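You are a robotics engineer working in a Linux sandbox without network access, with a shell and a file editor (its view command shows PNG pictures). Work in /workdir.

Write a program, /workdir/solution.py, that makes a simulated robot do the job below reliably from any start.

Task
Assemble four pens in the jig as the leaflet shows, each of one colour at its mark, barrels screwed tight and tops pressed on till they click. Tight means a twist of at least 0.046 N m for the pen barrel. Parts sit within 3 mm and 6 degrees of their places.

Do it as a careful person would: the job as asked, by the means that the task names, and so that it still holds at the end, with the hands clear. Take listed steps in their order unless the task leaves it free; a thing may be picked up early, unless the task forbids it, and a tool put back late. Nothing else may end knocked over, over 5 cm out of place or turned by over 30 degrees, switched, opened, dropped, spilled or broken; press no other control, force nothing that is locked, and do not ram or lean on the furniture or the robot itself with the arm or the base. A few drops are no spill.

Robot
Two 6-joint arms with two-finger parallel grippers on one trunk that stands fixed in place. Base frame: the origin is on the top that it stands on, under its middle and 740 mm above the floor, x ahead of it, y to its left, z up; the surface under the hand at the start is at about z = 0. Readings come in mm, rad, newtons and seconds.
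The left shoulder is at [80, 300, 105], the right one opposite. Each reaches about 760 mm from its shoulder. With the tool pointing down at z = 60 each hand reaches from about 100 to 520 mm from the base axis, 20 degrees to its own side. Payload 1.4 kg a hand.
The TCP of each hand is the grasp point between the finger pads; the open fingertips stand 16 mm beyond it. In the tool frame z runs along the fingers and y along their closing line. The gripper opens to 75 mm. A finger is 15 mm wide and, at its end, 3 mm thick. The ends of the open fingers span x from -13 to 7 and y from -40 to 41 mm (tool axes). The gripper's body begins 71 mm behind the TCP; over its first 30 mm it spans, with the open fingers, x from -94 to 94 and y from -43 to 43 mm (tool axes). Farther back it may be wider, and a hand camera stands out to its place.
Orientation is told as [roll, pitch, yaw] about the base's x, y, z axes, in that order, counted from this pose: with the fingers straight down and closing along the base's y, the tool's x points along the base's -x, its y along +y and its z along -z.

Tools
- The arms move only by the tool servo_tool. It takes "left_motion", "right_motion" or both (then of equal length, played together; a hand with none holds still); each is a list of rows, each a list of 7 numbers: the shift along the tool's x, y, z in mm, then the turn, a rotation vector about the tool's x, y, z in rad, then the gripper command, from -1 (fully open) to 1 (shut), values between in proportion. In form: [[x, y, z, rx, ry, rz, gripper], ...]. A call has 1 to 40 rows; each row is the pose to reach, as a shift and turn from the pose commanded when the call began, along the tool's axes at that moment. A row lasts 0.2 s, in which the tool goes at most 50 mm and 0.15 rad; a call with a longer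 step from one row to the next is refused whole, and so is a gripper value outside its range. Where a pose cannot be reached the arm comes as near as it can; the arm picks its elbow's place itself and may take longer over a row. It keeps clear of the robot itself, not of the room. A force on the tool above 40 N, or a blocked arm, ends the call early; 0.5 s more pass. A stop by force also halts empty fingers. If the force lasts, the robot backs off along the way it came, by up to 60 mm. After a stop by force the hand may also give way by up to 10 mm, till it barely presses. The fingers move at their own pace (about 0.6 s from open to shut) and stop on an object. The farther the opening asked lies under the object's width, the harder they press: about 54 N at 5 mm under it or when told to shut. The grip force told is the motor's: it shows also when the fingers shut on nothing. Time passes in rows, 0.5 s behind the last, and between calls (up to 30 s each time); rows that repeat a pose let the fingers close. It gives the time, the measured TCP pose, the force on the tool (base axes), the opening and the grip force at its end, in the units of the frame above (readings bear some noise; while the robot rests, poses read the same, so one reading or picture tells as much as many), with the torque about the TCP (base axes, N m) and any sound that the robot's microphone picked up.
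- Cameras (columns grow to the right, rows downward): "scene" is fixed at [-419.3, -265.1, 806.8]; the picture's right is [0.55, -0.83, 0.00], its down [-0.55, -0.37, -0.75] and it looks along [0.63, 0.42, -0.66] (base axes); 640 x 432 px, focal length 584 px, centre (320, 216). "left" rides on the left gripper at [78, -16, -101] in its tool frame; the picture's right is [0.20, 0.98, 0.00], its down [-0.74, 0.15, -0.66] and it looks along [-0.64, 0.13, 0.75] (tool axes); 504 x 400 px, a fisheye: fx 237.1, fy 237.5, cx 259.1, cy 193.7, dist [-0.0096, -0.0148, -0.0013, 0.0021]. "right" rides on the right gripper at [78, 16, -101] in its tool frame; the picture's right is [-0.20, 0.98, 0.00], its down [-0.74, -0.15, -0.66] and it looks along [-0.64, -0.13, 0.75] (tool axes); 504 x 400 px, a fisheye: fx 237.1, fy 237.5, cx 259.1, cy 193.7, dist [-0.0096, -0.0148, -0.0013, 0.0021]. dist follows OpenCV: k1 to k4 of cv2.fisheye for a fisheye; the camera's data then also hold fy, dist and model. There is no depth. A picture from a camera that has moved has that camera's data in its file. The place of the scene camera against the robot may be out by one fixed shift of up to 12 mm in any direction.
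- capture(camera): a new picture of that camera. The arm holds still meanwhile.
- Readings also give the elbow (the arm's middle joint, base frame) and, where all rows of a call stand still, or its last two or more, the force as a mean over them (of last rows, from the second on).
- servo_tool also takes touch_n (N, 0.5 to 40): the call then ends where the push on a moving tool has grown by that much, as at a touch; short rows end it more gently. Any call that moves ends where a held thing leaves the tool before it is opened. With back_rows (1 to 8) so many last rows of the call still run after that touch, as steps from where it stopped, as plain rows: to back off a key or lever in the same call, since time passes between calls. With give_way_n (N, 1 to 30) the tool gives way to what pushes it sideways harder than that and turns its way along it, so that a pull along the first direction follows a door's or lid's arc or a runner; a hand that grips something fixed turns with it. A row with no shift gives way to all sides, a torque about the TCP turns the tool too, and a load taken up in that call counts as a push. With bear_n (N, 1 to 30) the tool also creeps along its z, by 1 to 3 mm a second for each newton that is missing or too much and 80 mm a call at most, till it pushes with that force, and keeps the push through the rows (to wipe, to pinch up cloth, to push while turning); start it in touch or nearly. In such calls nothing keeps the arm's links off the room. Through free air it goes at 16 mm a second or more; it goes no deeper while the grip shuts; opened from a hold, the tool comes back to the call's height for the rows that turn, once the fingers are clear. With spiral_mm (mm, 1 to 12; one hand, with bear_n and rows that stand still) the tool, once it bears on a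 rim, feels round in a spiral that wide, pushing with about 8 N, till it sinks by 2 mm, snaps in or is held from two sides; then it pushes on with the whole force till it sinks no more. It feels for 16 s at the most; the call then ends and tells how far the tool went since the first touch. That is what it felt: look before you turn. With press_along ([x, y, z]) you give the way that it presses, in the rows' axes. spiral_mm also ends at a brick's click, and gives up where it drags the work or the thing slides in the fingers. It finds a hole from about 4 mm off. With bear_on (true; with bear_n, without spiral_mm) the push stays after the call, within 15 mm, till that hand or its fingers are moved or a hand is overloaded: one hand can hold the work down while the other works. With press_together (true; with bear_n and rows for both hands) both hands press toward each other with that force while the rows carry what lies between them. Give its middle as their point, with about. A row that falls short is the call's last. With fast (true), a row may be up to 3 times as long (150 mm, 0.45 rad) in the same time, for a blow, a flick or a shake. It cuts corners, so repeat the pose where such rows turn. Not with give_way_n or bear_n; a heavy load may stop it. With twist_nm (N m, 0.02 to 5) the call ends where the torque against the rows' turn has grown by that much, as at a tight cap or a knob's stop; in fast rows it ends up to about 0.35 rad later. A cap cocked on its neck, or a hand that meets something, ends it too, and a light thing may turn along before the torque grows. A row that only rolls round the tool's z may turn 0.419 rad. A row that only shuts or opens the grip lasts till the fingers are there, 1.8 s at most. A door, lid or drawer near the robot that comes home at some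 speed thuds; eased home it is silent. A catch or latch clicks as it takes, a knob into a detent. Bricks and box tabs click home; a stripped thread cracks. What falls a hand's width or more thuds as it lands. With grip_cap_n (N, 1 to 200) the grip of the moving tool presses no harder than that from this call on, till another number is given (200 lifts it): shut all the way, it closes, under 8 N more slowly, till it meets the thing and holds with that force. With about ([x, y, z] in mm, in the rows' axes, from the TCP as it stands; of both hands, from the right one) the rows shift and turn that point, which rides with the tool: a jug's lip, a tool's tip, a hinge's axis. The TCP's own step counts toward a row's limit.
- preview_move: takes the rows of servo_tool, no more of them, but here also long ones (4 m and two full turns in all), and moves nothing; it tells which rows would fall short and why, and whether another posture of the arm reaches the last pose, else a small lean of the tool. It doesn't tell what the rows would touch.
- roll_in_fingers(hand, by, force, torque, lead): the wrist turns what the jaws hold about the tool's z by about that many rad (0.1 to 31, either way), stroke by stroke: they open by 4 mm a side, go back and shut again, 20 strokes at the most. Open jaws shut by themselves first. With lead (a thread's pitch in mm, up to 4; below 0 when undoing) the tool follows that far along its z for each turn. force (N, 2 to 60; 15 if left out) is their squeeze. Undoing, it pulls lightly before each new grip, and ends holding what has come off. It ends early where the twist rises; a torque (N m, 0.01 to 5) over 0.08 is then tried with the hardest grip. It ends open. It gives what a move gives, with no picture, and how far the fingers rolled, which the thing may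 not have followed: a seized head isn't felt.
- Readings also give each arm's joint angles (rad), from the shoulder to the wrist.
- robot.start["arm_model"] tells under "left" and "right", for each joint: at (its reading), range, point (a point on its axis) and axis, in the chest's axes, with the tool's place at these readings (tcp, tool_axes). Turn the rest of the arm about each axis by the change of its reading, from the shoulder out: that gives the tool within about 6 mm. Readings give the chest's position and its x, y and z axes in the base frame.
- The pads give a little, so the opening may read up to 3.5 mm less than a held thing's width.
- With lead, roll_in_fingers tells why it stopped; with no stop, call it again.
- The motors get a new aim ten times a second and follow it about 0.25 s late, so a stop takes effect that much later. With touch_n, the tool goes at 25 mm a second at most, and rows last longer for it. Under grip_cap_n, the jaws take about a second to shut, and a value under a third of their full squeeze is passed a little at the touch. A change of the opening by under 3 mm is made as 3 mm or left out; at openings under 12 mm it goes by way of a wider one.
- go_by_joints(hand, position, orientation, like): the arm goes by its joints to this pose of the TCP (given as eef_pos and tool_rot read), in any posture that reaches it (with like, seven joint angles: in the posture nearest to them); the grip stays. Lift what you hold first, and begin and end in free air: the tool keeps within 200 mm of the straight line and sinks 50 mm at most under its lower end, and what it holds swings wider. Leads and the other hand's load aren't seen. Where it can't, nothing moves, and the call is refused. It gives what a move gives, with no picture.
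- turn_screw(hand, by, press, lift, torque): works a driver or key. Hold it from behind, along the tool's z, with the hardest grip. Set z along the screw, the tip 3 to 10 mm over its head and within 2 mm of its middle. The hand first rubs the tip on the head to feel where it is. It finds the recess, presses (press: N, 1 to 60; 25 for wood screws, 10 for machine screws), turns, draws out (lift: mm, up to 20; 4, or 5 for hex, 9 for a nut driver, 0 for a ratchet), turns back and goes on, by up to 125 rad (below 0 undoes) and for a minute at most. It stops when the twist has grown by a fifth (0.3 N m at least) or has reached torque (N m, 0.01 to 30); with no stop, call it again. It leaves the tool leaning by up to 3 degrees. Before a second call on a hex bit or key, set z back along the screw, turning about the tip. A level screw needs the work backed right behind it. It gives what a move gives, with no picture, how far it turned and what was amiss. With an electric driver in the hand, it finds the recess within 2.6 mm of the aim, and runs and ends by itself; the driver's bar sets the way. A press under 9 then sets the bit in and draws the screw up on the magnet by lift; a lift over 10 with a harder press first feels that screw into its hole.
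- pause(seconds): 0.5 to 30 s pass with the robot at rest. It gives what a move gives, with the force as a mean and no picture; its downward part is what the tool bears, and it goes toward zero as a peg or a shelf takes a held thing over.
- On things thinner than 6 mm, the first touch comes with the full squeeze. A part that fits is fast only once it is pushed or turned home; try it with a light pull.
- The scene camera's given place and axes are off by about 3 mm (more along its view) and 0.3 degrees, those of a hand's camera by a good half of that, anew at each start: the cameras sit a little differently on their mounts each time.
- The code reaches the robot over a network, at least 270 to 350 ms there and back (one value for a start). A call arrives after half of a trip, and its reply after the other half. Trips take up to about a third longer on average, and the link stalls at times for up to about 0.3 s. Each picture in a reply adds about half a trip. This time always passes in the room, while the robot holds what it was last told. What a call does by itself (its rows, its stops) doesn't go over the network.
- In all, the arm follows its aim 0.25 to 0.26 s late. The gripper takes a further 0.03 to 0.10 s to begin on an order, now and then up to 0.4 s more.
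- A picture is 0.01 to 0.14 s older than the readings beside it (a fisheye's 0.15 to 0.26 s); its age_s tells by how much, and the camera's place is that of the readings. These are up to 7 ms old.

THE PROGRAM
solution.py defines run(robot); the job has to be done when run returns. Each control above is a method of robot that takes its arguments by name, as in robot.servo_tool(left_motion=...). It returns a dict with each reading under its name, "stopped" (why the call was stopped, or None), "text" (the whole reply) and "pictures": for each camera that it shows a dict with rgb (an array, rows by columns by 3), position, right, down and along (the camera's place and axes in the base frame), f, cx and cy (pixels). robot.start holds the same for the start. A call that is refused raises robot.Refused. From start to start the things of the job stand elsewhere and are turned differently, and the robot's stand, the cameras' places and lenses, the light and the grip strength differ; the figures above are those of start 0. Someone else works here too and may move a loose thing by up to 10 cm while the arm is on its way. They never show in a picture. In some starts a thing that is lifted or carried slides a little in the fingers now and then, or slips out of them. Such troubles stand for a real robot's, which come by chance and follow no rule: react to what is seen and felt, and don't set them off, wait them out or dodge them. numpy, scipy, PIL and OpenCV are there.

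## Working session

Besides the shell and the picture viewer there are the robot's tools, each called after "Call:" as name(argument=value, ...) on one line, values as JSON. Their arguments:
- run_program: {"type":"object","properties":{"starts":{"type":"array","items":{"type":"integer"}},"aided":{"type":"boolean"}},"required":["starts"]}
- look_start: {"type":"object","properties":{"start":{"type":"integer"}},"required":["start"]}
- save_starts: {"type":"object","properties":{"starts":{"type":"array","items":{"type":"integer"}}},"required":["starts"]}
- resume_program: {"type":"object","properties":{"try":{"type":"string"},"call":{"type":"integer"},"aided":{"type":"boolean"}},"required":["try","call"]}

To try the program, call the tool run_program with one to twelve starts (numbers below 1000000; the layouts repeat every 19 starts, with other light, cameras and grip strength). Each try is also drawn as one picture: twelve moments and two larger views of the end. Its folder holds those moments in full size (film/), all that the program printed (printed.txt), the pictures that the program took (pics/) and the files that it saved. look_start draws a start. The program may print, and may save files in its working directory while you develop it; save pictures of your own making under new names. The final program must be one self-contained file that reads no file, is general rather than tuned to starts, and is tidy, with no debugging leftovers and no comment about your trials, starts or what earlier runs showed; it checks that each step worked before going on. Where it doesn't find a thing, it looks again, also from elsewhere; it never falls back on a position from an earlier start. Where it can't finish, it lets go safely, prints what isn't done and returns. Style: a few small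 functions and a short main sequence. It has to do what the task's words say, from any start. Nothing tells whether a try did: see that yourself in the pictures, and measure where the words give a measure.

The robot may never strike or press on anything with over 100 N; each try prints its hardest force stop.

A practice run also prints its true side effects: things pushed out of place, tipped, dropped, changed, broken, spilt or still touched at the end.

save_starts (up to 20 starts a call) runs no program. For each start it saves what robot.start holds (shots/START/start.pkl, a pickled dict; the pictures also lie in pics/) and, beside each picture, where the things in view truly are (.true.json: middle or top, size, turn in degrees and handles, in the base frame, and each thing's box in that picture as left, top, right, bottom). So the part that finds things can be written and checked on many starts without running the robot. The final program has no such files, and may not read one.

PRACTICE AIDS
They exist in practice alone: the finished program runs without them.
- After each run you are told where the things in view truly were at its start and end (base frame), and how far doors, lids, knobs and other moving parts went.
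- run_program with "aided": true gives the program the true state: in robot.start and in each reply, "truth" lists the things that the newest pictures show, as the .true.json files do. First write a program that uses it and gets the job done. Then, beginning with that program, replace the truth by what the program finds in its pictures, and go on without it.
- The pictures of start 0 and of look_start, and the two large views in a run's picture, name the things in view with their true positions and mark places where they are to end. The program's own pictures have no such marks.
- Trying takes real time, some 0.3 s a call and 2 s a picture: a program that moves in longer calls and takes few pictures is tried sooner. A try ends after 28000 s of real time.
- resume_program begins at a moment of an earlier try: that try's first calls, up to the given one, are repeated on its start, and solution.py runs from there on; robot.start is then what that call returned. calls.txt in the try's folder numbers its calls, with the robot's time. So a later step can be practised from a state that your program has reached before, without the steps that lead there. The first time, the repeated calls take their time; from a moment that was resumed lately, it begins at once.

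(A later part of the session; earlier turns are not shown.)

```bash
cd /workdir/dev; cp solution_027.py /workdir/solution.py; cat src/3_arm.py; cat exp_fall.py; cat hook.py
```

```text
# ---------------------------------------------------------------- arms

FRICTION = np.array([12, 20, -25, 18, 11, -13]) / 1000  # how far each joint trails its command, rad
STIFFNESS = np.array([80, 80, 80, 10, 10, 10]) * 1000  # N mm per rad
WRIST_LAG = np.array([0, 0, 0, 0.6, 0.6, 0.6])  # rows by which the wrist is later than the arm
STRETCHED = 0.7  # the elbow's angle at which the arm is as good as straight
OPEN = 75
PINCH = frame(8 * Z)  # the middle of the pads, in the tool's frame


class Arm:
    """One arm. Its true joint angles are its readings plus an offset that the pictures tell."""

    def __init__(self, robot, side):
        self.robot, self.side = robot, side
        model = robot.start["arm_model"][side]
        chest = frame_of(robot.start["chest position"], robot.start["chest axes"])
        self.used = [k for k, axis in enumerate(model["axis"]) if any(axis)]
        axes = np.array(model["axis"])[self.used] @ chest[:3, :3].T
        self.axes = axes / norm(axes, axis=1, keepdims=True)
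        self.pivots = apply(chest, model["point"])[self.used]
        self.rest = np.array(model["at"])[self.used]
        self.limits = np.array(model["range"])[self.used].T
        self.rest_pose = chest @ frame_of(model["tcp"], model["tool_axes"])
        self.offset, self.doubt = np.zeros(6), 0.04
        self.outward = np.sign(self.pivots[0, 1])
        self.opening, self.held, self.hold, self.heard = OPEN, None, None, ""
        self.read(robot.start)
        self.resync()
        self.nominal_mount = inv(self.command) @ self.camera_pose(robot.start["pictures"][side])
        self.mount = self.nominal_mount

    def forward(self, joints):
        """The tool's pose, and each joint's twist."""
        pose, twists = np.eye(4), []
        for axis, pivot, angle in zip(self.axes, self.pivots, joints - self.rest):
            twists.append(hinge(pose[:3, :3] @ axis, apply(pose, pivot)))
            pose = pose @ frame(pivot, axis * angle) @ frame(-pivot)
        return pose @ self.rest_pose, np.array(twists)

    def inverse(self, pose, joints=None):
        if joints is None:
            heading = self.heading(pose)
            joints = self.rest + np.array([-heading, 0, 0, 0, 0, wrap(bearing(-pose[:, 0]) - heading)])
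        for _ in range(40):
            now, twists = self.forward(joints)
            turn = turn_of(pose @ inv(now))
            error = np.r_[turn, pose[:3, 3] - now[:3, 3] - np.cross(turn, now[:3, 3])]
            step = np.linalg.lstsq(twists.T, error, rcond=None)[0]
            joints = joints + step / max(1, abs(step).max() / 0.4)
            if abs(step).max() < 1e-4:
                return wrap(joints)
        return joints + np.inf

    def margin(self, pose):
        """How far, at a true pose, the joints stay from their limits and the camera from the arm's foot."""
        joints = self.inverse(pose) - self.offset
        if not np.isfinite(joints).all():
            return -1
        camera = (self.forward(joints)[0] @ self.mount)[:3, 3]
        foot = norm(camera - (*self.pivots[0, :2], min(camera[2], self.pivots[1, 2]))) - 89
        return min((joints - self.limits[0]).min(), (self.limits[1] - joints).min(), joints[2] - STRETCHED, foot / 150)

    def reach(self, pose, joints=None):
        """The joint command for a true pose."""
        joints = self.inverse(pose, joints)
        if not np.isfinite(joints).all():
            raise Trouble(f"the {self.side} arm cannot reach that far")
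        return np.clip(joints - self.offset, self.limits[0] + 0.03, self.limits[1] - 0.03)

    @staticmethod
    def camera_pose(picture):
        return frame_of(picture["position"], [picture[k] for k in ("right", "down", "along")])

    def listen(self, reply):
        self.heard += "".join(line for line in reply.get("text", "").splitlines() if line.startswith("heard"))
        return reply

    def read(self, reply):
        self.reply = self.listen(reply)
        turn = Rotation.from_euler("xyz", reply[self.side + "_tool_rot"]).as_rotvec()
        self.joints = self.inverse(frame(reply[self.side + "_eef_pos"], turn) @ FINGERS_DOWN,
                                   np.array(reply[self.side + "_joint angles"])[self.used])
        self.width = reply[self.side + "_grip_width"]

    @property
    def pose(self):
        return self.forward(self.joints + self.offset)[0]

    @property
    def aimed_pose(self):
        return self.forward(self.aim + self.offset)[0]

    def view(self):
        picture = self.listen(self.robot.capture(camera=self.side))["pictures"][self.side]
        view = View(picture, self.pose @ self.mount, Body("hand", "black", hand_shape(self.width), self.pose))
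        view.arm, view.joints = self, self.joints
        return view

    def looseness(self, view):
        """The freedom of a view, and of what its hand holds, through the joints' offsets."""
        twists = self.forward(view.joints + self.offset)[1]
        return Freedom([view, view.hand] + [self.held] * bool(self.held), twists * self.doubt)

    def learn(self, view):
        self.offset = self.inverse(view.hand.pose, view.joints + self.offset) - view.joints

    def calibrate(self, views):
        """Finds the camera's place on the hand from the outline of the open fingers."""
        hand = Body("hand", "black", hand_shape(OPEN), np.eye(4))
        seen = [View(view.picture, self.mount, hand) for view in views]
        fit(seen, [hand], [], [play_of(seen, self.mount, [2] * 3, [0.002] * 3)], (10, 7, 4, 3, 2))
        self.mount = seen[0].pose
        for view in views:
            view.pose = view.hand.pose @ self.mount

    def play(self, commands, **options):
        """Runs through joint commands, one a row."""
        commands = np.clip(commands, self.limits[0] + 0.01, self.limits[1] - 0.01)
        for batch in np.split(commands, range(40, len(commands), 40)):
            poses = [self.forward(joints)[0] for joints in batch]
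            steps = [inv(self.command) @ pose for pose in poses]
            rows = [np.r_[s[:3, 3], turn_of(s), 1 - 2 * self.opening / OPEN].tolist() for s in steps]
            try:
                self.read(self.robot.servo_tool(**{self.side + "_motion": rows}, **options))
            except self.robot.Refused as refusal:
                self.resync()
                raise Trouble(str(refusal)) from refusal
            self.command, self.aim = poses[-1], batch[-1]
            if self.reply["stopped"] or "out of reach" in self.reply["text"]:
                reason = self.reply["stopped"] or "out of reach"
                self.resync()
                self.unbend()
                raise Trouble(f"the {self.side} arm did not get through: {reason}")

    def resync(self):
        """After a move that did not go as told, the command is taken to be where the arm is."""
        self.command, self.aim, self.settled = self.forward(self.joints)[0], self.joints, 0

    def unbend(self):
        """Brings back a joint that a push has left beyond its limit; no straight move can start from there."""
        joints = np.clip(self.joints, self.limits[0] + 0.03, self.limits[1] - 0.03)
        if abs(joints - self.joints).max() > 0.03:
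            pose = self.forward(joints)[0]
            angles = Rotation.from_matrix((pose @ FINGERS_DOWN)[:3, :3]).as_euler("xyz").tolist()
            with suppress(self.robot.Refused):
                self.read(self.robot.go_by_joints(hand=self.side, position=pose[:3, 3].tolist(), orientation=angles,
                                                  like=list(self.reply[self.side + "_joint angles"])))
                self.command, self.aim = pose, joints

    def through(self, poses):
        """Joint commands for a series of true poses."""
        path = [self.aim]
        for pose in poses:
            path.append(self.reach(pose, path[-1] + self.offset))
        return path[1:]

    def line(self, pose, pace=25, swing=0.08):
        """Joint commands along the straight line to a true pose, in steps of mm and rad."""
        start = self.aimed_pose
        step = inv(start) @ pose
        count = int(max(norm(step[:3, 3]) / pace, norm(turn_of(step)) / swing)) + 1
        return self.through(start @ frame(step[:3, 3] * share, turn_of(step) * share)
                            for share in np.arange(1, count + 1) / count)

    def arc(self, pose):
        """Joint commands that go evenly to a true pose; they stay within the joints' limits."""
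        goal = self.reach(pose)
        twists = self.forward(self.aim)[1]
        sweep = abs(goal - self.aim)
        reach = norm(twists[:, 3:] + np.cross(twists[:, :3], self.command[:3, 3]), axis=1)
        count = int(max(sweep @ reach / 36, norm(sweep) / 0.07)) + 1
        return list(np.linspace(self.aim, goal, count + 1)[1:])

    def lead(self, path):
        """A path's commands, each ahead by as much as the moving joints trail."""
        steps = np.diff([self.aim] + path, axis=0)
        pace = abs(steps).max(1, keepdims=True) + 1e-4
        return list(path + 0.75 * abs(FRICTION) * np.clip(steps / pace * 10, -1, 1))

    def move(self, path, shake=0.0, rest=2):
        commands = self.lead(path)
        commands += commands[-1:] * rest
        self.play([q + FRICTION * shake * (-1) ** (k // 2) for k, q in enumerate(commands)] + path[-1:])

    def settle(self, path, swings=12):
        """Follows a path and ends in a dying shake, which works the joints' friction off."""
        sizes = np.linspace(1.3, 0.6, swings) * (-1) ** np.arange(swings)
        self.play(self.lead(path) + [path[-1] + FRICTION * size for size in np.repeat(sizes, 2)] + path[-1:])
        self.settled += 1
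        lag = np.clip(self.joints - self.aim, -0.06, 0.06)
        self.command = self.forward(self.aim + lag / min(self.settled, 2))[0]
        if norm((self.pose - self.aimed_pose)[:3, 3]) > 25:
            raise Trouble(f"something is in the way of the {self.side} hand")

    def grip(self, opening, force=200):
        """Opens the fingers, or shuts them and waits till they press."""
        self.opening = opening
        for _ in range(3):
            self.play([self.aim] * (3 if opening else 9), grip_cap_n=force)
            if opening or self.reply[self.side + "_gripper_force"] > 3:
                return

    def lift(self, height, pace):
        self.move(self.line(frame(height * Z) @ self.aimed_pose, pace), rest=1)

    def roll(self, pose, swing, opening, force=200):
        """Sets the fingers, then rolls the tool to a pose. Returns the twist that holds the last joint back."""
        self.opening = opening
        path = self.line(pose, swing=swing)
        commands = self.lead(path)
        early = list(commands + WRIST_LAG * np.diff([self.aim] + path, axis=0))
        self.play([self.aim] * (2 if opening else 6) + early + commands[-1:] * 4, fast=True, grip_cap_n=force)
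        self.aim = path[-1]
        return (STIFFNESS * (self.aim - self.joints) * np.sign(path[-1] - path[0]))[5] / 1000

    def press(self, joints, force):
        """From a posture, bears straight down on the pads' middle with so many newtons."""
        pose, twists = self.forward(joints + self.offset)
        lever = (twists[:, 3:] + np.cross(twists[:, :3], (pose @ PINCH)[:3, 3]))[:, 2]
        goal = joints - force * lever / STIFFNESS
        self.play(list(np.linspace(self.aim, goal, 6)[1:]) + [goal] * 3)

    def heading(self, pose):
        """The compass direction from the arm's base to a pose."""
        return bearing(pose[:3, 3] - self.pivots[0])

    def raised(self, pose, height):
        """The tool over a pose at some height, leaning out as far as it must to get there."""
        axis = frame(turn=Z * self.heading(pose))[:3, 1]
        choices = []
        for lean in np.arange(0, 0.9, 0.04):
            above = frame(turn=-axis * lean) @ pose
            above[:3, 3] = *pose[:2, 3], max(height, pose[2, 3])
            choices.append((self.margin(above), above))
            if choices[-1][0] > 0.06:
                break
        return max(choices, key=first)[1]

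    def travel(self, pose, height):
        """Up to a height, over, and down to a pose."""
        start = self.aimed_pose
        for stop in self.raised(start, height), self.raised(pose, height), pose:
            if not np.allclose(stop, self.aimed_pose, atol=0.02):
                self.move(self.arc(stop), rest=1)


RNG = [None]
TO_DROP = []
def drop_on_way(bench, arm, part, rng):
    recipe = RECIPES[part.kind]
    pose = carrying(bench, arm, part, recipe.summit + recipe.nose + HOVER)
    other = bench.other(arm)
    if (other.aimed_pose[1, 3] - pose[1, 3]) * other.outward < ROOM - 15:
        bench.stand_by(other, frame((280, *pose[1:3, 3])))
    h = bench.clearance(arm)
    arm.move(arm.arc(arm.raised(arm.aimed_pose, h)), rest=1)
    path = arm.lead(arm.arc(arm.raised(pose, h)))
    k = int(rng.integers(1, max(len(path), 2)))
    poses = [arm.forward(j)[0] for j in path[:k + 2]]
    rows = [np.r_[s[:3, 3], turn_of(s), 1 if i < k - 1 else 0.3].tolist() for i, s in enumerate(inv(arm.command) @ p for p in poses)]
    arm.read(arm.robot.servo_tool(**{arm.side + "_motion": rows}))
    arm.resync()
    arm.grip(0, 25)
    d = arm.robot.capture(camera='scene')
    print('DROP', part, arm.pose[:3, 3].round())
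    print('   truth', [(t['centre'], t['yaw'], t['tilt']) for t in d.get('truth') or [] if part.kind in t['name']])
_insert = insert
def insert(bench, arm, part):
    if part in TO_DROP:
        TO_DROP.remove(part)
        drop_on_way(bench, arm, part, RNG[0])
        raise Trouble('let fall')
    return _insert(bench, arm, part)
def pose_text(part, p):
    return f"{apply(p, Z * {'grip': 30, 'refill': 49, 'barrel': 35, 'top': 27}[part.kind]).round(1)} dir {np.degrees(bearing(p[:, 2])):.0f} tilt {np.degrees(np.arccos(p[2, 2])):.0f}"
for name in ('search', 'pick_up', 'put_back'): trace(name, begin(name) if name != 'put_back' else lambda b, a, p: print('  PUT', a.side, pose_text(a.held, p)))
trace('spot', after=lambda r, b, views, part: print('  spot', len(views), round(r[0], 2), pose_text(part, r[1])))
trace('grab', lambda b, a, p, t, h: print('  GRAB', a.side, np.degrees(np.arccos(-h[2, 2])).round(), h[:3, 3], pose_text(p, p.pose)),
      lambda r, b, a, p, t, h: print('  held', a.hold[:3, 3], a.width))
trace('lift', after=lambda r, a, h, *k: print('    lift', h, (a.pose @ FINGERTIP)[:3, 3], (a.pose - a.aimed_pose)[:3, 3], a.reply[a.side + '_wrist_force']), owner=Arm)
def experiment(robot):
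    seed = int(abs(robot.start['left_eef_pos'][0]) * 1000 + abs(robot.start['right_eef_pos'][2]) * 77)
    RNG[0] = rng = np.random.default_rng(seed)
    bench = Bench(robot); bench.survey()
    colours = [str(c) for c in rng.permutation(COLOURS)]
    kinds = ['grip', 'refill', 'barrel']
    for n, kind in enumerate(kinds):
        for k in kinds[:n]:
            if bench.part(k, colours[0]) not in bench.pens[colours[0]]: persist(add, bench, bench.part(k, colours[0]))
        part = bench.part(kind, colours[0]); TO_DROP.append(part)
        ok = persist(add, bench, part)
        print('OK' if ok else 'FAILED', part)
        if not ok: colours.pop(0)
    for arm in bench.arms:
        arm.opening = OPEN; bench.park(arm)
_run = experiment
import sys, pickle, copy, time, glob
np.set_printoptions(suppress=True, linewidth=200, precision=2)
LOG = []
_print = print
TRACE = open('trace.txt', 'w')
BRIEF = []
def print(*a, **k):
    _print(*a, file=TRACE, flush=True)
    t = ' '.join(map(str, a))
    if not t.startswith((' ', 'PICK', 'INSERT', 'SCREW', 'SEARCH', 'TIMES')) or t.startswith('   STOP'): BRIEF.append(f"{BASE[0] + len(CALLS)}:{t[:60]}") if not (BRIEF and BRIEF[-1].endswith(t[:60])) else 0
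CALLS = []
BASE = [0]
TIMES = {}
T0 = time.time()
def snap(bench, tag, views=None):
    views = views or bench.views
    LOG.append(dict(tag=tag, time=bench.arms[0].reply.get('time'), call=BASE[0] + len(CALLS),
        views=[dict(picture=v.picture, pose=v.pose.copy(), hand=v.hand.pose.copy(), width=v.width if hasattr(v,'width') else 75, side=v.arm.side, joints=v.joints, truth=getattr(v,'truth',None)) for v in views],
        bodies=[(k, b.kind, b.colour, b.pose.copy()) for k, row in bench.rows.items() for b in row],
        pens={c: [p.kind for p in pen] for c, pen in bench.pens.items()}, wobbles={c: [(f.twists, f.amount.copy()) for f in fs] for c, fs in bench.wobbles.items()},
        arms=[dict({k: copy.deepcopy(v) for k, v in vars(a).items() if k not in ('robot', 'held', 'reply')}, held=str(a.held)) for a in bench.arms]))
def revive(robot, run, k):
    e = pickle.load(open(sorted(glob.glob(f'/workdir/runs/{run}*/log.pkl'))[-1], 'rb'))['log'][k]
    b = Bench.__new__(Bench); b.rows = {}; BASE[0] = e['call']
    for row, kind, c, p in e['bodies']:
        b.rows.setdefault(row, []).append(Body(kind, c, FIXTURES[row] if kind == 'fixture' else SHAPES[kind], p))
    b.pens = {c: [b.part(kind, c) for kind in pen] for c, pen in e['pens'].items()}
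    b.wobbles = {}
    for c, fs in e['wobbles'].items():
        b.wobbles[c] = [Freedom(m, f[0].T) for m, f in zip((b.pens[c], b.pens[c][-1:]), fs)]
        for w, f in zip(b.wobbles[c], fs): w.amount = f[1]
    b.arms = []
    for d in e['arms']:
        a = Arm.__new__(Arm); vars(a).update(d); a.robot = robot; a.reply = {}
        a.held = next((x for x in b.bodies if str(x) == d['held']), None); b.arms.append(a)
    return b
class Spy:
    def __init__(s, robot): s.r = robot; s.start = robot.start; s.Refused = robot.Refused; s.last = None; s.t = robot.start.get('time', 0)
    def __getattr__(s, name):
        def call(**kw):
            t = time.time()
            d = getattr(s.r, name)(**kw); s.last = d
            T = TIMES.setdefault(name, [0, 0., 0]); T[0] += 1; T[1] += time.time() - t; T[2] += len(kw.get('left_motion', kw.get('right_motion', [])))
            CALLS.append((name, kw, {k: v for k, v in d.items() if k != 'pictures'}))
            if d.get('stopped'): print('   STOP', name, d['stopped'])
            extra = [l for l in d.get('text', '').split('\n') if any(w in l.lower() for w in ('sound', 'heard', 'short', 'slip', 'left the'))]
            if extra: print('   TEXT', BASE[0] + len(CALLS), extra)
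            return d
        return call
_view = Arm.view
def view_(s):
    v = _view(s); v.width = s.width; v.truth = s.robot.last.get('truth'); return v
Arm.view = view_
_centre = Bench.centre
def centre_(s, views):
    _centre(s, views); snap(s, 'survey', views)
    for k, row in s.rows.items():
        print(' ', k, row[0].pose[:2, 3], np.degrees(bearing(row[0].pose[:, 0])).round(1), [b.colour for b in row[1:]],
              np.degrees([bearing(b.pose[:, 0]) for b in row[1:]]) % 60 if k == 'grip' else '')
    for v in views: print(' ', v.arm.side, 1000 * (v.arm.inverse(v.hand.pose, v.joints) - v.joints))
    for a in s.arms: print(' mount', (a.mount - a.nominal_mount)[:3, 3])
Bench.centre = centre_
def dump():
    print('TIMES', TIMES, 'total', time.time() - T0, 'cpu', time.process_time())
    _print('; '.join(BRIEF)[:900], '| real %.0f' % (time.time() - T0))
    pickle.dump(dict(log=LOG, calls=CALLS), open('log.pkl', 'wb'))

STATE = dict(part=None, step='')
def truth_of(bench, part):
    T = [t for v in bench.views for t in (v.truth or []) if part.kind in t['name']]
    if T:
        t = min(T, key=lambda t: norm(np.array(t['centre']) - part.point({'grip': 30, 'refill': 49, 'barrel': 35, 'top': 27}[part.kind]) + (11, -2, 0)))
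        return t['centre'], t['yaw'], t['tilt'], t['foot_top_z']
_look = Bench.look
def look_(s, arms, *a, **k):
    r = _look(s, arms, *a, **k); part = STATE['part']; snap(s, f"{STATE['step']} {part}"); arm = arms[0]
    msg = f"  look {len(LOG) - 1} call {LOG[-1]['call']} sup {s.support.get(part, 0):.0f}/{sum(s.support.values()):.0f}"
    if arm.held is part and part:
        rc = RECIPES[part.kind]; m = on_axis(s, part.colour, rc.mouth)[:3, 3]
        msg += f" miss {nose(arm, part) - m} lean {part.pose[:2, 2]} hold {apply(inv(PINCH) @ arm.hold, Z * rc.pinch)} {arm.hold[:2, 2]} pen {(m - s.socket(part.colour)[:3, 3])[:2]} foot {part.point(0)[2]:.1f}"
    elif part:
        msg += f" miss {apply(inv(arm.pose @ PINCH), part.point(RECIPES[part.kind].pinch))} foot {part.point(0)[2]:.1f} lean {part.pose[:2, 2]} off {(1000 * arm.offset).round()} sock {(part.point(40) - s.socket(part.colour)[:3, 3])[:2] if s.at_pen(part) else ''}"
    if part and truth_of(s, part): msg += f" TRUE {truth_of(s, part)}"
    print(msg); return r
Bench.look = look_
def trace(name, before=None, after=None, owner=None):
    f = getattr(owner, name) if owner else globals()[name]
    def g(*a, **k):
        if before: before(*a, **k)
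        r = f(*a, **k)
        if after: after(r, *a, **k)
        return r
    if owner: setattr(owner, name, g)
    else: globals()[name] = g
def begin(step):
    def f(bench, *a, **k):
        part = next((x for x in a if isinstance(x, Body)), None) or bench.pens[a[0]][2]
        STATE.update(part=part, step=step); print(f"{step.upper()} {part} call {BASE[0] + len(CALLS)} robot {CALLS[-1][2].get('time') if CALLS else 0} real {time.time() - T0:.0f}", flush=True)
    return f
for name in ('pick', 'insert', 'screw'): trace(name, begin(name))
trace('set_upright', lambda *a: print('  UPRIGHT'))
trace('feel', after=lambda r, bench, arm, part, *a: print('  FEEL', nose(arm, part)))
_match = match
def match(views, part, pose, bodies):
    r = _match(views, part, pose, bodies)
    if sys._getframe(2).f_code.co_name == 'sits': MATCH.append(r)
    if len(MATCH) == 12: print('  match', np.array(MATCH)); MATCH.clear()
    return r
MATCH = []
trace('plan_grasps', after=lambda R, *a: print('  plan', [(r[0].side, int(np.degrees(np.arccos(-r[1][2, 2]))), int(np.degrees(bearing(-r[1][:3, 0])))) for r in R]))
trace('lower', after=lambda r, bench, arm, part, height, *a, **k: print(f"  lower {height} got {r:.1f} off {(nose(arm, part) - on_axis(bench, part.colour, height)[:3, 3])[:2]} F {arm.reply[arm.side + '_wrist_force']} w {arm.width}"))
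trace('settle', after=lambda r, arm, *a, **k: print('    settle', (arm.pose - arm.aimed_pose)[:3, 3], 1000 * (arm.joints - arm.aim)), owner=Arm)
trace('roll', after=lambda r, arm, pose, swing, opening, *a: print('    roll', opening, a, round(r, 3), (arm.pose - arm.aimed_pose)[:3, 3], (1000 * (arm.joints - arm.aim)).round(), arm.width, arm.reply[arm.side + '_gripper_force']), owner=Arm)
trace('press', after=lambda r, arm, q, F: print('    press', F, arm.reply[arm.side + '_wrist_force'], (1000 * (arm.joints - q)).round(), arm.heard), owner=Arm)
trace('grip', after=lambda r, arm, *a: print('    grip', a, arm.width, arm.reply[arm.side + '_gripper_force']), owner=Arm)
def post_mortem(bench, arm):
    if arm is not bench.arms[0]: return
    part = STATE['part']
    r = bench.arms[0].robot
    for cam in ('scene', 'left', 'right'):
        d = r.capture(camera=cam)
        cv2.imwrite(f'trouble_{BASE[0] + len(CALLS)}_{cam}.png', d['pictures'][cam]['rgb'][..., ::-1])
        print('  truth', cam, [(t['name'], t['centre'], t['yaw'], t['tilt']) for t in d.get('truth') or [] if part.kind in t['name']])
    snap(bench, f'trouble {part}')
trace('back_off', post_mortem)
_run = run
def run(robot):
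    try: _run(Spy(robot))
    except Exception as e:
        import traceback; traceback.print_exc(file=TRACE); print('CRASH', repr(e))
    finally: dump()
```

```bash
cd /workdir/dev; cat src/1_geometry.py src/2_vision.py; ls /workdir /workdir/* | head -120
```

```text
"""Assembles four click pens in their jig: grips, refills, barrels, tops.

The arms' readings are too loose for these parts, so every picture is matched
against a model of the bench, which tells where the hands and parts truly are.
Lengths are in mm; poses are 4 x 4 matrices in the base frame.
"""
import itertools
from collections import namedtuple
from contextlib import suppress
from operator import itemgetter

import cv2
import numpy as np
from scipy.linalg import expm
from scipy.ndimage import map_coordinates
from scipy.optimize import least_squares, linear_sum_assignment
from scipy.spatial import ConvexHull
from scipy.spatial.transform import Rotation

COLOURS = ("blue", "red", "green", "black")
X, Y, Z = np.eye(3)
FINGERS_DOWN = np.diag([-1.0, 1.0, -1.0, 1.0])
inv, norm, first = np.linalg.inv, np.linalg.norm, itemgetter(0)


class Trouble(Exception):
    """A step that did not work."""


# ---------------------------------------------------------------- geometry

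def frame(position=(0, 0, 0), turn=(0, 0, 0)):
    pose = np.eye(4)
    pose[:3, :3] = cv2.Rodrigues(np.array(turn, float))[0]
    pose[:3, 3] = position
    return pose


def frame_of(position, axes):
    return frame(position, Rotation.from_matrix(np.transpose(axes)).as_rotvec())


def turn_of(pose):
    return Rotation.from_matrix(pose[:3, :3]).as_rotvec()


def apply(pose, points):
    return np.asarray(points, float) @ pose[:3, :3].T + pose[:3, 3]


def wrap(angle, period=2 * np.pi):
    return (angle + period / 2) % period - period / 2


def bearing(vector):
    return np.arctan2(vector[1], vector[0])


def hinge(axis, point):
    """The twist that turns about a line."""
    return np.r_[axis, np.cross(point, axis)]


def slide(axis):
    return np.r_[0, 0, 0, axis]


def motion(twist):
    a, b, c, x, y, z = twist
    return expm(np.array([[0, -c, b, x], [c, 0, -a, y], [-b, a, 0, z], [0, 0, 0, 0]]))


def upright(point, heading):
    return frame(point, Z * heading)


def attitude(heading, tilt):
    """Fingers down, leaning out by tilt toward the compass direction heading."""
    return frame(turn=Z * heading) @ frame(turn=-Y * tilt) @ FINGERS_DOWN


# ---------------------------------------------------------------- shapes

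class Solid:
    """A convex piece of a body. The outline of a dark one is measured in pictures."""

    def __init__(self, points, dark=False):
        self.points, self.dark = np.array(points, float), dark
        self.planes = np.unique(ConvexHull(self.points).equations.round(4), axis=0)


def lathe(profile, dark=False, sides=20, at=(0, 0)):
    """A turned solid from its (radius, height) pairs."""
    angles = np.arange(sides) * 2 * np.pi / sides
    ring = np.c_[np.cos(angles), np.sin(angles)]
    return Solid([[*(at + radius * point), height] for radius, height in profile for point in ring], dark)


def rod(radius, low, high, **details):
    return lathe([(radius, low), (radius, high)], **details)


def block(xs, ys, zs, dark=False):
    return Solid(list(itertools.product(xs, ys, zs)), dark)


def rack(half_width, bore):
    holes = [rod(bore, 30, 30.02, dark=True, at=(50 * k - 75, 0)) for k in range(4)]
    return [block((-100, 100), (-half_width, half_width), (0, 30)), *holes]


def hand_shape(opening):
    sections = [(15.5, 6.2, -5.8, 0.0, 0.0, 2.8, 2.2), (-11.2, 6.3, -29.4, 0.8, 0.9, 7.5, 5.0),
                (-52.0, 6.4, -66.5, 3.3, 3.6, 24.4, 15.0)]
    rings = [[[near, a, z], [far, b, z], [near, c, z], [far, d, z]]
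             for z, near, far, a, b, c, d in sections]
    fingers = [Solid((np.array(lower + upper) + Y * opening / 2) * (1, side, 1), dark=True)
               for side in (1, -1) for lower, upper in zip(rings, rings[1:])]
    roots = [block((-66, 7), side * (opening / 2 + np.array([2, 25])), (-66, -52)) for side in (1, -1)]
    return fingers + roots + [block((-94, 5), (-50, 50), (-100, -62)), rod(36, -190, -100, sides=8)]


SHAPES = {
    "grip": [lathe([(5.2, 12.5), (7.09, 20), (7.09, 50)], dark=True, sides=6), rod(4.7, 50, 60),
             lathe([(2, 0), (4.7, 12.5)], sides=8)],
    "refill": [rod(2.6, 53.7, 98, dark=True), rod(2.0, 0, 53.7, sides=8)],
    "barrel": [rod(6.33, 5, 70, dark=True), rod(7, 0, 5)],
    "top": [lathe([(6.35, 30), (6.35, 40), (5.4, 44)], dark=True), rod(3.3, 44, 54, sides=8),
            rod(3.5, 22, 30, sides=8), block((-1.5, 1.5), (-10, -6), (0, 40))],
    "mark": [block((-19, 19), (-6.63, 6.63), (0, 0.02), dark=True)],
}
FIXTURES = {
    "grip": rack(25, 7.3),
    "refill": rack(25, 2.8),
    "barrel": rack(16, 6.55),
    "top": [block((-100, 100), (-6, 6), (0, 45))],
    "mark": [rod(16, 4, 34, at=(56 * k - 84, 28.8)) for k in range(4)]
    + [rod(3.85, 4, 5, dark=True, at=(x, 41.5)) for x in (-55.8, 55.8)],
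}
# Each kind stands in a row of four: pitch, height of the feet, height of the colour in view.
ROWS = {"grip": (50, 3, 40), "refill": (50, 3, 79), "barrel": (50, 3, 51),
        "top": (50, 15, 52), "mark": (56, 4.6, 4.6)}


class Body:
    def __init__(self, kind, colour, solids, pose):
        self.kind, self.colour, self.solids, self.pose = kind, colour, solids, pose
        self.missing = False

    def __str__(self):
        return f"{self.colour} {self.kind}"

    def point(self, height):
        return apply(self.pose, Z * height)

    def outside(self, other):
        """For each pair of solids, how far the other's lies beyond the best face of this one's."""
        corners = [apply(inv(self.pose) @ other.pose, solid.points) for solid in other.solids]
        return np.array([[(points @ solid.planes[:, :3].T + solid.planes[:, 3]).min(0).max()
                          for points in corners] for solid in self.solids])

    def gap(self, other):
        return np.maximum(self.outside(other), other.outside(self).T).min()


class Freedom:
    """Ways in which some bodies and cameras may be off together; each twist is one sigma long."""

    def __init__(self, members, twists):
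        self.members, self.twists = members, np.transpose(twists)
        self.amount = np.zeros(len(twists))

    def move(self, step):
        self.amount += step
        shift = motion(self.twists @ step)
        for member in self.members:
            member.pose = shift @ member.pose


def play_of(members, pose, shifts, turns):
    """Freedom to shift along and turn about the axes of a pose."""
    axes, origin = pose[:3, :3].T, pose[:3, 3]
    return Freedom(members, [slide(a) * s for a, s in zip(axes, shifts) if s]
                   + [hinge(a, origin) * s for a, s in zip(axes, turns) if s])


# ---------------------------------------------------------------- pictures

def colour_labels(rgb, strict=1.0):
    """Each pixel's index in COLOURS, or -1. Less strict, it takes pale and shiny ones too."""
    image = cv2.GaussianBlur(rgb.astype(np.float32), (0, 0), 0.8) + 4
    grey = image.mean(2)
    image /= np.median(image[grey > np.percentile(grey, 65)], axis=0)
    r, g, b = image.transpose(2, 0, 1)
    labels = np.full(grey.shape, -1)
    labels[image.max(2) < 0.42 ** strict] = 3
    labels[(b > 1.35 ** strict * g) & (b > 1.5 ** strict * r) & (b > 0.15)] = 0
    labels[(r > 1.7 ** strict * g) & (r > 1.6 ** strict * b) & (r > 0.2)] = 1
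    labels[(g > 1.35 ** strict * r) & (g > 1.2 ** strict * b) & (g > 0.12)] = 2
    return labels


def lookup(labels, pixels):
    return map_coordinates(labels, pixels.T[::-1], order=0, mode="nearest")


def silhouette(points, eye, spacing):
    """Points along the outline of a convex solid as seen from eye, and their directions."""
    rays = points - eye
    ahead = rays.mean(0) / norm(rays.mean(0))
    across = np.cross(ahead, (0.3, 0.5, 0.81))
    flat = np.c_[rays @ across, rays @ np.cross(ahead, across)] / (rays @ ahead)[:, None]
    corners = points[cv2.convexHull((1000 * flat).astype(np.float32), returnPoints=False).ravel()]
    sides = np.roll(corners, -1, axis=0) - corners
    lengths = norm(sides, axis=1)
    ends = np.r_[0, np.cumsum(lengths)]
    marks = np.arange(spacing / 2, ends[-1], spacing)
    side = np.searchsorted(ends, marks) - 1
    directions = sides[side] / lengths[side, None]
    return corners[side] + directions * (marks - ends[side])[:, None], directions


class View:
    """A fisheye picture, with the pose of its camera and the hand that carries it."""

    def __init__(self, picture, pose, hand):
        self.picture, self.pose, self.hand = picture, pose, hand
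        self.focal = np.array([picture["f"], picture["fy"]])
        self.centre = np.array([picture["cx"], picture["cy"]])
        self.lens = np.r_[picture["dist"][::-1], 1]
        self.ink = cv2.GaussianBlur(picture["rgb"].astype(np.float32), (0, 0), 0.6).min(2)
        self.labels, self.tints = colour_labels(picture["rgb"]), colour_labels(picture["rgb"], 0.55)

    def project(self, points):
        local = apply(inv(self.pose), points)
        radius = norm(local[..., :2], axis=-1, keepdims=True) + 1e-9
        angle = np.arctan2(radius, local[..., 2:])
        bent = angle * np.polyval(self.lens, np.minimum(angle, 1.5) ** 2)
        return local[..., :2] / radius * bent * self.focal + self.centre

    def rays(self, pixels):
        flat = (pixels - self.centre) / self.focal
        angle = bent = norm(flat, axis=-1, keepdims=True) + 1e-9
        for _ in range(8):
            angle = bent / np.polyval(self.lens, angle ** 2)
        return np.c_[flat / bent * np.sin(angle), np.cos(angle)] @ self.pose[:3, :3].T

    def drop(self, pixels, height):
        """Where the rays through these pixels cross a level plane."""
        rays = self.rays(pixels)
        return self.pose[:3, 3] + rays * (height - self.pose[2, 3]) / rays[:, 2:]

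    def inside(self, pixels, margin=6):
        size = np.array(self.ink.shape[::-1])
        return (((pixels > margin) & (pixels < size - 1 - margin)).all(-1)
                & (norm(pixels - self.centre, axis=-1) < 246 - margin))

    def crossings(self, points, body, solid, margin=0):
        """Where the lines from the camera (0) to some points (1) enter and leave a solid."""
        eye, ends = apply(inv(body.pose), self.pose[:3, 3]), apply(inv(body.pose), points)
        slope = (ends - eye) @ solid.planes[:, :3].T + 1e-9
        cross = (margin - solid.planes[:, :3] @ eye - solid.planes[:, 3]) / slope
        return np.where(slope < 0, cross, 0).max(1, initial=0), np.where(slope > 0, cross, np.inf).min(1)

    def visible(self, points, owners, bodies):
        """Which points of their (body, solid) owners show, with nothing in front and nothing dark behind."""
        clear = self.inside(self.project(points))
        for body in dict.fromkeys([*bodies, self.hand]):
            own = owners[:, 0] == id(body)
            for solid in body.solids:
                enter, leave = self.crossings(points, body, solid, np.where(own & (not solid.dark), -0.3, 0.8)[:, None])
                clear &= (enter >= np.minimum(leave, 3 if solid.dark else 1)) | (own & (owners[:, 1] == id(solid)))
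        return clear

    def overlap(self, part, bodies):
        """Of the pixels that the model or the picture gives to a part, the share that both do."""
        corners = self.project(apply(part.pose, np.vstack([solid.points for solid in part.solids])))
        (left, top), (right, bottom) = np.clip([corners.min(0) - 6, corners.max(0) + 6], 0, 2 * self.centre).round()
        pixels = np.mgrid[left:right, top:bottom].reshape(2, -1).T
        pixels = pixels[self.inside(pixels)]
        points = self.pose[:3, 3] + self.rays(pixels)
        depth, shown = np.full(len(pixels), np.inf), np.zeros(len(pixels))
        for body in dict.fromkeys([part, *bodies, self.hand]):
            for solid in body.solids:
                enter, leave = self.crossings(points, body, solid)
                nearer = enter < np.minimum(leave, depth)
                depth[nearer] = enter[nearer]
                shown[nearer] = solid.dark if body is part else -(solid.dark or body.kind == "hand")
        seen = (lookup(self.labels, pixels) == COLOURS.index(part.colour)) & (shown >= 0)
        return (seen & (shown > 0)).sum() / max((seen | (shown > 0)).sum(), 1)

    def features(self, targets, bodies, outline):
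        """Visible points of the targets' dark solids, on their outlines or inside them."""
        found = []
        for k, body in enumerate(targets):
            for solid in (s for s in body.solids if s.dark):
                corners = apply(body.pose, solid.points)
                points, directions = silhouette(corners, self.pose[:3, 3], 1.5 if outline else 8)
                if not outline:
                    points = 0.5 * points + 0.5 * corners.mean(0)
                found += [(p, d, k, (id(body), id(solid))) for p, d in zip(points, directions)]
        points, directions, index, owners = map(np.array, zip(*found))
        keep = self.visible(points, owners, bodies)
        return points[keep], directions[keep], index[keep]

    def edges(self, targets, bodies, reach):
        """Looks across the expected outlines for the step from a part to what is behind it."""
        points, directions, index = self.features(targets, bodies, outline=True)
        pixels = self.project(points)
        along = self.project(points + 0.01 * directions) - pixels
        along /= norm(along, axis=1, keepdims=True) + 1e-12
        outward = along[:, ::-1] * (1, -1)
        offsets = np.arange(-reach - 1.5, reach + 1.6, 0.5)
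        line = pixels[:, None] + outward[:, None] * offsets[:, None]
        ink = np.mean([map_coordinates(self.ink, (line + k * along[:, None]).T[::-1], order=1).T
                       for k in (-1, 0, 1)], axis=0)
        rise = ink[:, 4:] - ink[:, :-4]
        peak = np.argmax(rise[:, 1:-1], axis=1) + 1
        a, b, c = (rise[np.arange(len(rise)), peak + k] for k in (-1, 0, 1))
        offset = offsets[2:-2][peak] + 0.25 * (a - c) / np.minimum(a - 2 * b + c, -1e-6)
        pixels = pixels + outward * np.clip(offset, -reach, reach)[:, None]
        colours = np.array([COLOURS.index(body.colour) for body in targets])[index]
        good = ((b > 10) & (b >= a) & (b >= c) & (lookup(self.tints, pixels - 1.5 * outward) == colours)
                & (lookup(self.labels, pixels + 2.5 * outward) != colours))
        local = np.array([inv(body.pose) for body in targets])[index]
        local = np.einsum("nij,nj->ni", local, np.c_[points, np.ones(len(points))])
        return index[good], local[good], pixels[good], outward[good]

    def sensitivity(self, points, index, targets, freedoms):
        """Pixel shift of each point for one sigma of each freedom."""
        pixels = self.project(points)
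        slope = np.stack([self.project(points + 0.01 * a) - pixels for a in (X, Y, Z)], -1) / 0.01
        wrench = np.concatenate([np.cross(points[:, None], slope), slope], -1)
        signs = [np.array([(t in f.members) - (self in f.members) for t in targets]) for f in freedoms]
        return np.concatenate([wrench @ f.twists * sign[index, None, None]
                               for f, sign in zip(freedoms, signs)], -1)

    def distances(self):
        """For each colour, how far each pixel lies from its patches; below zero within them."""
        def spread(mask):
            return cv2.distanceTransform(mask.astype(np.uint8), cv2.DIST_L2, 5)
        return np.array([np.minimum(spread(self.labels != k), 10) - np.minimum(spread(self.labels == k), 2)
                         for k in range(4)])


def advance(freedoms, step):
    for freedom in freedoms:
        freedom.move(step[:len(freedom.amount)])
        step = step[len(freedom.amount):]


def align(views, targets, bodies, freedom):
    """Rough fit: searches one freedom at random till the targets lie on patches of their colours."""
    colours = np.array([COLOURS.index(body.colour) for body in targets])
    marks = []
    for view in views:
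        points, _, index = view.features(targets, bodies, outline=False)
        marks.append((view.project(points), view.sensitivity(points, index, targets, [freedom]),
                      colours[index], view.distances()))
    random = np.random.default_rng(0)
    best = np.zeros((1, len(freedom.amount)))
    for spread in 1.3 * 0.6 ** np.arange(6):
        trials = best[random.integers(len(best), size=800)]
        trials = np.r_[best, trials + spread * random.normal(size=trials.shape)]
        cost = 2 * ((freedom.amount + trials) ** 2).sum(1)
        for pixels, slopes, colour, distances in marks:
            column, row = np.moveaxis(pixels[..., None] + slopes @ trials.T, 1, 0)
            layer = np.broadcast_to(colour[:, None], row.shape)
            cost += map_coordinates(distances, [layer, row, column], order=1, mode="nearest").sum(0)
        best = trials[np.argsort(cost)[:12]]
    freedom.move(best[0])


def fit(views, targets, bodies, freedoms, reaches=(5, 3, 2)):
    """Fine fit: moves the freedoms till the outlines lie on the pictures' edges.

    Returns how many edge points bear out each target."""
    for reach in reaches:
        edges = [view.edges(targets, bodies, reach) for view in views]
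        for _ in range(4):
            poses = np.array([body.pose for body in targets])
            slopes, misses = [], []
            for view, (index, local, pixels, outward) in zip(views, edges):
                points = np.einsum("nij,nj->ni", poses[index], local)[:, :3]
                slope = view.sensitivity(points, index, targets, freedoms)
                slopes.append(np.einsum("ni,nik->nk", outward, slope))
                misses.append(((pixels - view.project(points)) * outward).sum(1))
            slopes, misses = np.vstack(slopes), np.concatenate(misses)
            slopes = np.c_[slopes, np.full(len(misses), 0.2)]  # blur widens or narrows all outlines
            weighted = slopes.T * 2 / (1 + (4 * misses / reach) ** 2)
            amounts = np.concatenate([f.amount for f in freedoms] + [[0]])
            advance(freedoms, np.linalg.solve(weighted @ slopes + np.eye(len(amounts)),
                                              weighted @ misses - amounts))
    index = np.concatenate([e[0] for e in edges])
    return dict(zip(targets, np.bincount(index, np.exp(-(misses / 0.8) ** 2), len(targets))))

/workdir/solution.py

/workdir:
dev
pics
runs
shots
solution.py
start0

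/workdir/dev:
a1.py
a2.py
a3.py
a4.py
a5.py
a6.py
base.py
bias.py
build.py
core.py
dbg.py
dry.py
e1.py
e2.py
e3.py
e4.py
e5.py
e6.py
e7.py
e8.py
ed.py
exp_508.py
exp_barrel.py
exp_drop.py
exp_fall.py
exp_fall2.py
exp_turn.py
exp_unbend.py
exp_watch.py
fl1.py
fl10.py
fl11.py
fl12.py
fl13.py
fl14.py
fl15.py
fl16.py
fl17.py
fl18.py
fl2.py
fl3.py
fl4.py
fl5.py
fl6.pkl
fl6.py
fl7.pkl
fl7.py
fl8.py
fl9.py
hard.py
hook.py
kin.py
m1.py
m2.pkl
m2.py
mkcore.py
p1.py
p2.py
p3.py
p4.py
replay.py
sheet.py
solution_027.py
src
src_015
src_017
src_020
src_022
src_024
src_027
src_033
t1.py
t10.py
t11.py
t12.py
t13.py
t14.py
t15.py
t16.py
t17.py
t18.py
t19.py
t2.py
t3.py
t4.py
t5.py
t6.py
t7.py
t8.py
t9.py
vis.py
z.py

/workdir/pics:

/workdir/runs:
002_start17
003_start0
004_start0
005_start0
005_start1
006_start0
007_start0
008_start0
009_start0
010_start0
011_start0
012_start0
013_start1
```

```bash
cd /workdir/dev; for f in fl14.py fl15.py fl16.py fl17.py fl18.py; do echo "== $f"; head -c 1500 $f; done; grep -l ways_to_take *.py
```

```text
== fl14.py
from fl2 import *
import re
def finds(runs=('029','030')):
  for run in runs:
    for d in sorted(glob.glob(f'/workdir/runs/{run}_*')):
        L=pickle.load(open(d+'/log.pkl','rb'))['log']; looks=[]; lines=open(d+'/trace.txt').read().split('\n')
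        for n,l in enumerate(lines):
            if m:=re.match(r'  look (\d+)',l): looks.append(int(m[1]))
            if l.startswith('  spot 3') and lines[n+1].startswith('PICK_UP'):
                E=[L[k] for k in looks[-3:]]; _,colour,kind=E[-1]['tag'].split()
                nums=[float(x) for x in re.findall(r'-?\d+\.?\d*',l)]
                b=bench_of(E[-1]); part=b.part(kind,colour); part.missing=True
                pose=on_side(np.array(nums[2:5]),np.radians(nums[5]),{'grip':30,'refill':49,'barrel':35}[kind])
                yield d.split('/')[-1],b,part,[view_of(e['views'][0]) for e in E],pose
def settled(bench,views,part,pose):
    stray = Body(part.kind, part.colour, part.solids, pose)
    freedom = play_at_rest(stray, 3)
    align(views, [stray], [stray, *bench.bodies], freedom)
    sup=fit(views, [stray], [stray, *bench.bodies], [freedom])[stray]
    return np.mean(sorted(match([view], part, stray.pose, bench.bodies) for view in views)[-2:]), sup, stray
if __name__=='__main__':
  rows=[]
  for s,b,part,views,pose in finds():
    A=settled(b,views,part,pose); B=settled(b,views,part,A[2].pose@frame(2*waist(part)*Z,X*np.pi))
    print(s,part,'match %.3f %.3f sup %.0f %.0f'%(A[0],B[0],A[1],B[1]),'glint',[[round(glint(v,== fl15.py
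from fl2 import *
import re
def flipped(part):
    return Body(part.kind, part.colour, part.solids, part.pose @ frame(2 * waist(part) * Z, np.pi * X))
rows=[]
for d in sorted(sum([glob.glob(f'/workdir/runs/{r}_*') for r in ('028','029','030','032','033')],[])):
    try: L=pickle.load(open(d+'/log.pkl','rb'))['log']
    except Exception: continue
    last=None
    for k,e in enumerate(L):
        if not e['tag'].startswith('insert') : last=None; continue
        if e['tag']==last: continue
        last=e['tag']
        _,colour,kind=e['tag'].split()
        a=[a for a in e['arms'] if a['held']==f'{colour} {kind}']
        if not a or not is_steep(a[0]['hold']) or len(e['views'])<2: continue
        b=bench_of(e); part=b.part(kind,colour); views=[view_of(v) for v in e['views']]
        T=[t for v in e['views'] for t in (v['truth'] or []) if kind in t['name']]
        t=min(T,key=lambda t:norm(np.array(t['centre'])-part.point(waist(part)))) if T else None
        f=flipped(part)
        print(d.split('/')[-1],k,part,'tilt',t and t['tilt'],'glint',[[round(glint(v,p),1) for v in views] for p in (part,f)],flush=True)
        row=[]
        for v in views:
            ax=part.pose[:3,2]; m=waist(part); side=np.cross(ax,part.point(m)-v.pose[:3,3]); side/=norm(side)
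            P=part.point(m)+np.arange(-80,80,0.33)[None,:,None]*ax+np.arange(-12,12,0.33)[:,None,None]*side
            px=v.project(P).astype(np.float32)
            im=cv2.remap(v.picture['rgb'],px[...,0],px[...,1],cv2.I== fl16.py
from fl14 import *
rows=[]
def finds2(runs):
  for run in runs:
    for d in sorted(glob.glob(f'/workdir/runs/{run}_*')):
        L=pickle.load(open(d+'/log.pkl','rb'))['log']; looks=[]; lines=open(d+'/trace.txt').read().split('\n')
        for n,l in enumerate(lines):
            if m:=re.match(r'  look (\d+)',l): looks.append(int(m[1]))
            if l.startswith('  spot 3') and 'refill' in L[looks[-1]]['tag']:
                nums=[float(x) for x in re.findall(r'-?\d+\.?\d*',l)]
                if nums[1]<0.55 or nums[6]<45: continue
                E=[L[k] for k in looks[-3:]]; _,colour,kind=E[-1]['tag'].split()
                b=bench_of(E[-1]); part=b.part(kind,colour); part.missing=True
                pose=on_side(np.array(nums[2:5]),np.radians(nums[5]),49)
                T=[t for e in E for t in (e['views'][0]['truth'] or []) if kind in t['name'] and t['tilt']>45]
                yield d.split('/')[-1]+f' {looks[-1]}',b,part,[view_of(e['views'][0]) for e in E],pose,T
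D=[]
for s,b,part,views,pose,T in finds2(('029','030','032','033','035')):
    A=settled(b,views,part,pose); B=settled(b,views,part,A[2].pose@frame(2*waist(part)*Z,X*np.pi))
    D.append((s,b,part,views,A,B))
    print(s,part,'match %.3f %.3f'%(A[0],B[0]),'glint',[[float(round(glint(v,r[2]),1)) for v in views] for r in (A,B)],flush=True)
    row=[]; part=A[2]; m=waist(part)
    for v in views:
        a=part.pose[:3,2]; side=np.cross(a,part.point(m)-v.pose[:3,3]); side/=norm(side)
        P=part.point(== fl17.py
from fl14 import *
import os
def finds2(runs):
  for run in runs:
    for d in sorted(glob.glob(f'/workdir/runs/{run}_*')):
        L=pickle.load(open(d+'/log.pkl','rb'))['log']; looks=[]; lines=open(d+'/trace.txt').read().split('\n')
        for n,l in enumerate(lines):
            if m:=re.match(r'  look (\d+)',l): looks.append(int(m[1]))
            if l.startswith('  spot 3') and L[looks[-1]]['tag'].split()[-1] in ('refill','barrel'):
                nums=[float(x) for x in re.findall(r'-?\d+\.?\d*',l)]
                if nums[1]<0.55 or nums[6]<60: continue
                E=[L[k] for k in looks[-3:]]; _,colour,kind=E[-1]['tag'].split()
                b=bench_of(E[-1]); part=b.part(kind,colour); part.missing=True
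                pose=on_side(np.array(nums[2:5]),np.radians(nums[5]),49 if kind=='refill' else 35)
                T=[t for e in E for t in (e['views'][0]['truth'] or []) if kind in t['name'] and t['tilt']>45]
                yield d.split('/')[-1]+f' {looks[-1]}',b,part,[view_of(e['views'][0]) for e in E],pose,T
if not os.path.exists('/tmp/lying.pkl'):
    D=[]
    for s,b,part,views,pose,T in finds2(('029','030','032','033','035')):
        A=settled(b,views,part,pose); B=settled(b,views,part,A[2].pose@frame(2*waist(part)*Z,X*np.pi))
        D.append((s,b,part,views,A,B,T))
    pickle.dump(D,open('/tmp/lying.pkl','wb'))
D=pickle.load(open('/tmp/lying.pkl','rb'))
def ridge(view, part):
    across = np.cross(part.pose[:3, 2], part.point(0) - view.pose[:3, 3])
 == fl18.py
from fl17 import *
skip=('030_start10 62','033_start13 1','033_start15','033_start3 ','035_start9 94')
Bs=('030_start2 59','033_start5 29','035_start5 27','029_start6 28','033_start13 26','035_start22 24','035_start9 19')
DD=[d for d in D if not d[0].startswith(skip)]
def cue(view, part, extra, dark, agg, lo=0.25, hi=0.85):
    across = np.cross(part.pose[:3, 2], part.point(0) - view.pose[:3, 3])
    nose_length, radius = part.solids[0].points[:, 2].min(), RECIPES[part.kind].width / 2 + extra
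    points = apply(part.pose, np.outer(np.linspace(lo, hi, 15) * nose_length, Z))
    pixels = view.project(points[:, None] + np.outer(np.linspace(-radius, radius, 13), across / norm(across)))
    ink = map_coordinates(view.ink, pixels.T[::-1], order=1, mode="nearest")
    flanks = ink[[0, -1]]
    return agg(ink.max(0) - flanks.max(0) + dark*(flanks.min(0) - ink.min(0)))
for extra in (0,0.8,1.5,2.5):
  for dark in (0,0.3):
    for an,agg in (('med',np.median),('mean',np.mean)):
      for vn,va in (('med',np.median),('mean',np.mean)):
        M=[]
        for s,b,part,views,A,B,T in DD:
            a,c=[va([cue(v,r[2],extra,dark,agg) for v in views]) for r in ((B,A) if s in Bs else (A,B))]
            M.append(((a-c)/(a+c+1),s,part.kind[0]))
        M.sort()
        print(extra,dark,an,vn,sum(m[0]<=0 for m in M),len(M),[(round(float(m[0]),2),m[1][1:3]+m[1][9:],m[2]) for m in M[:4]])
core.py
```

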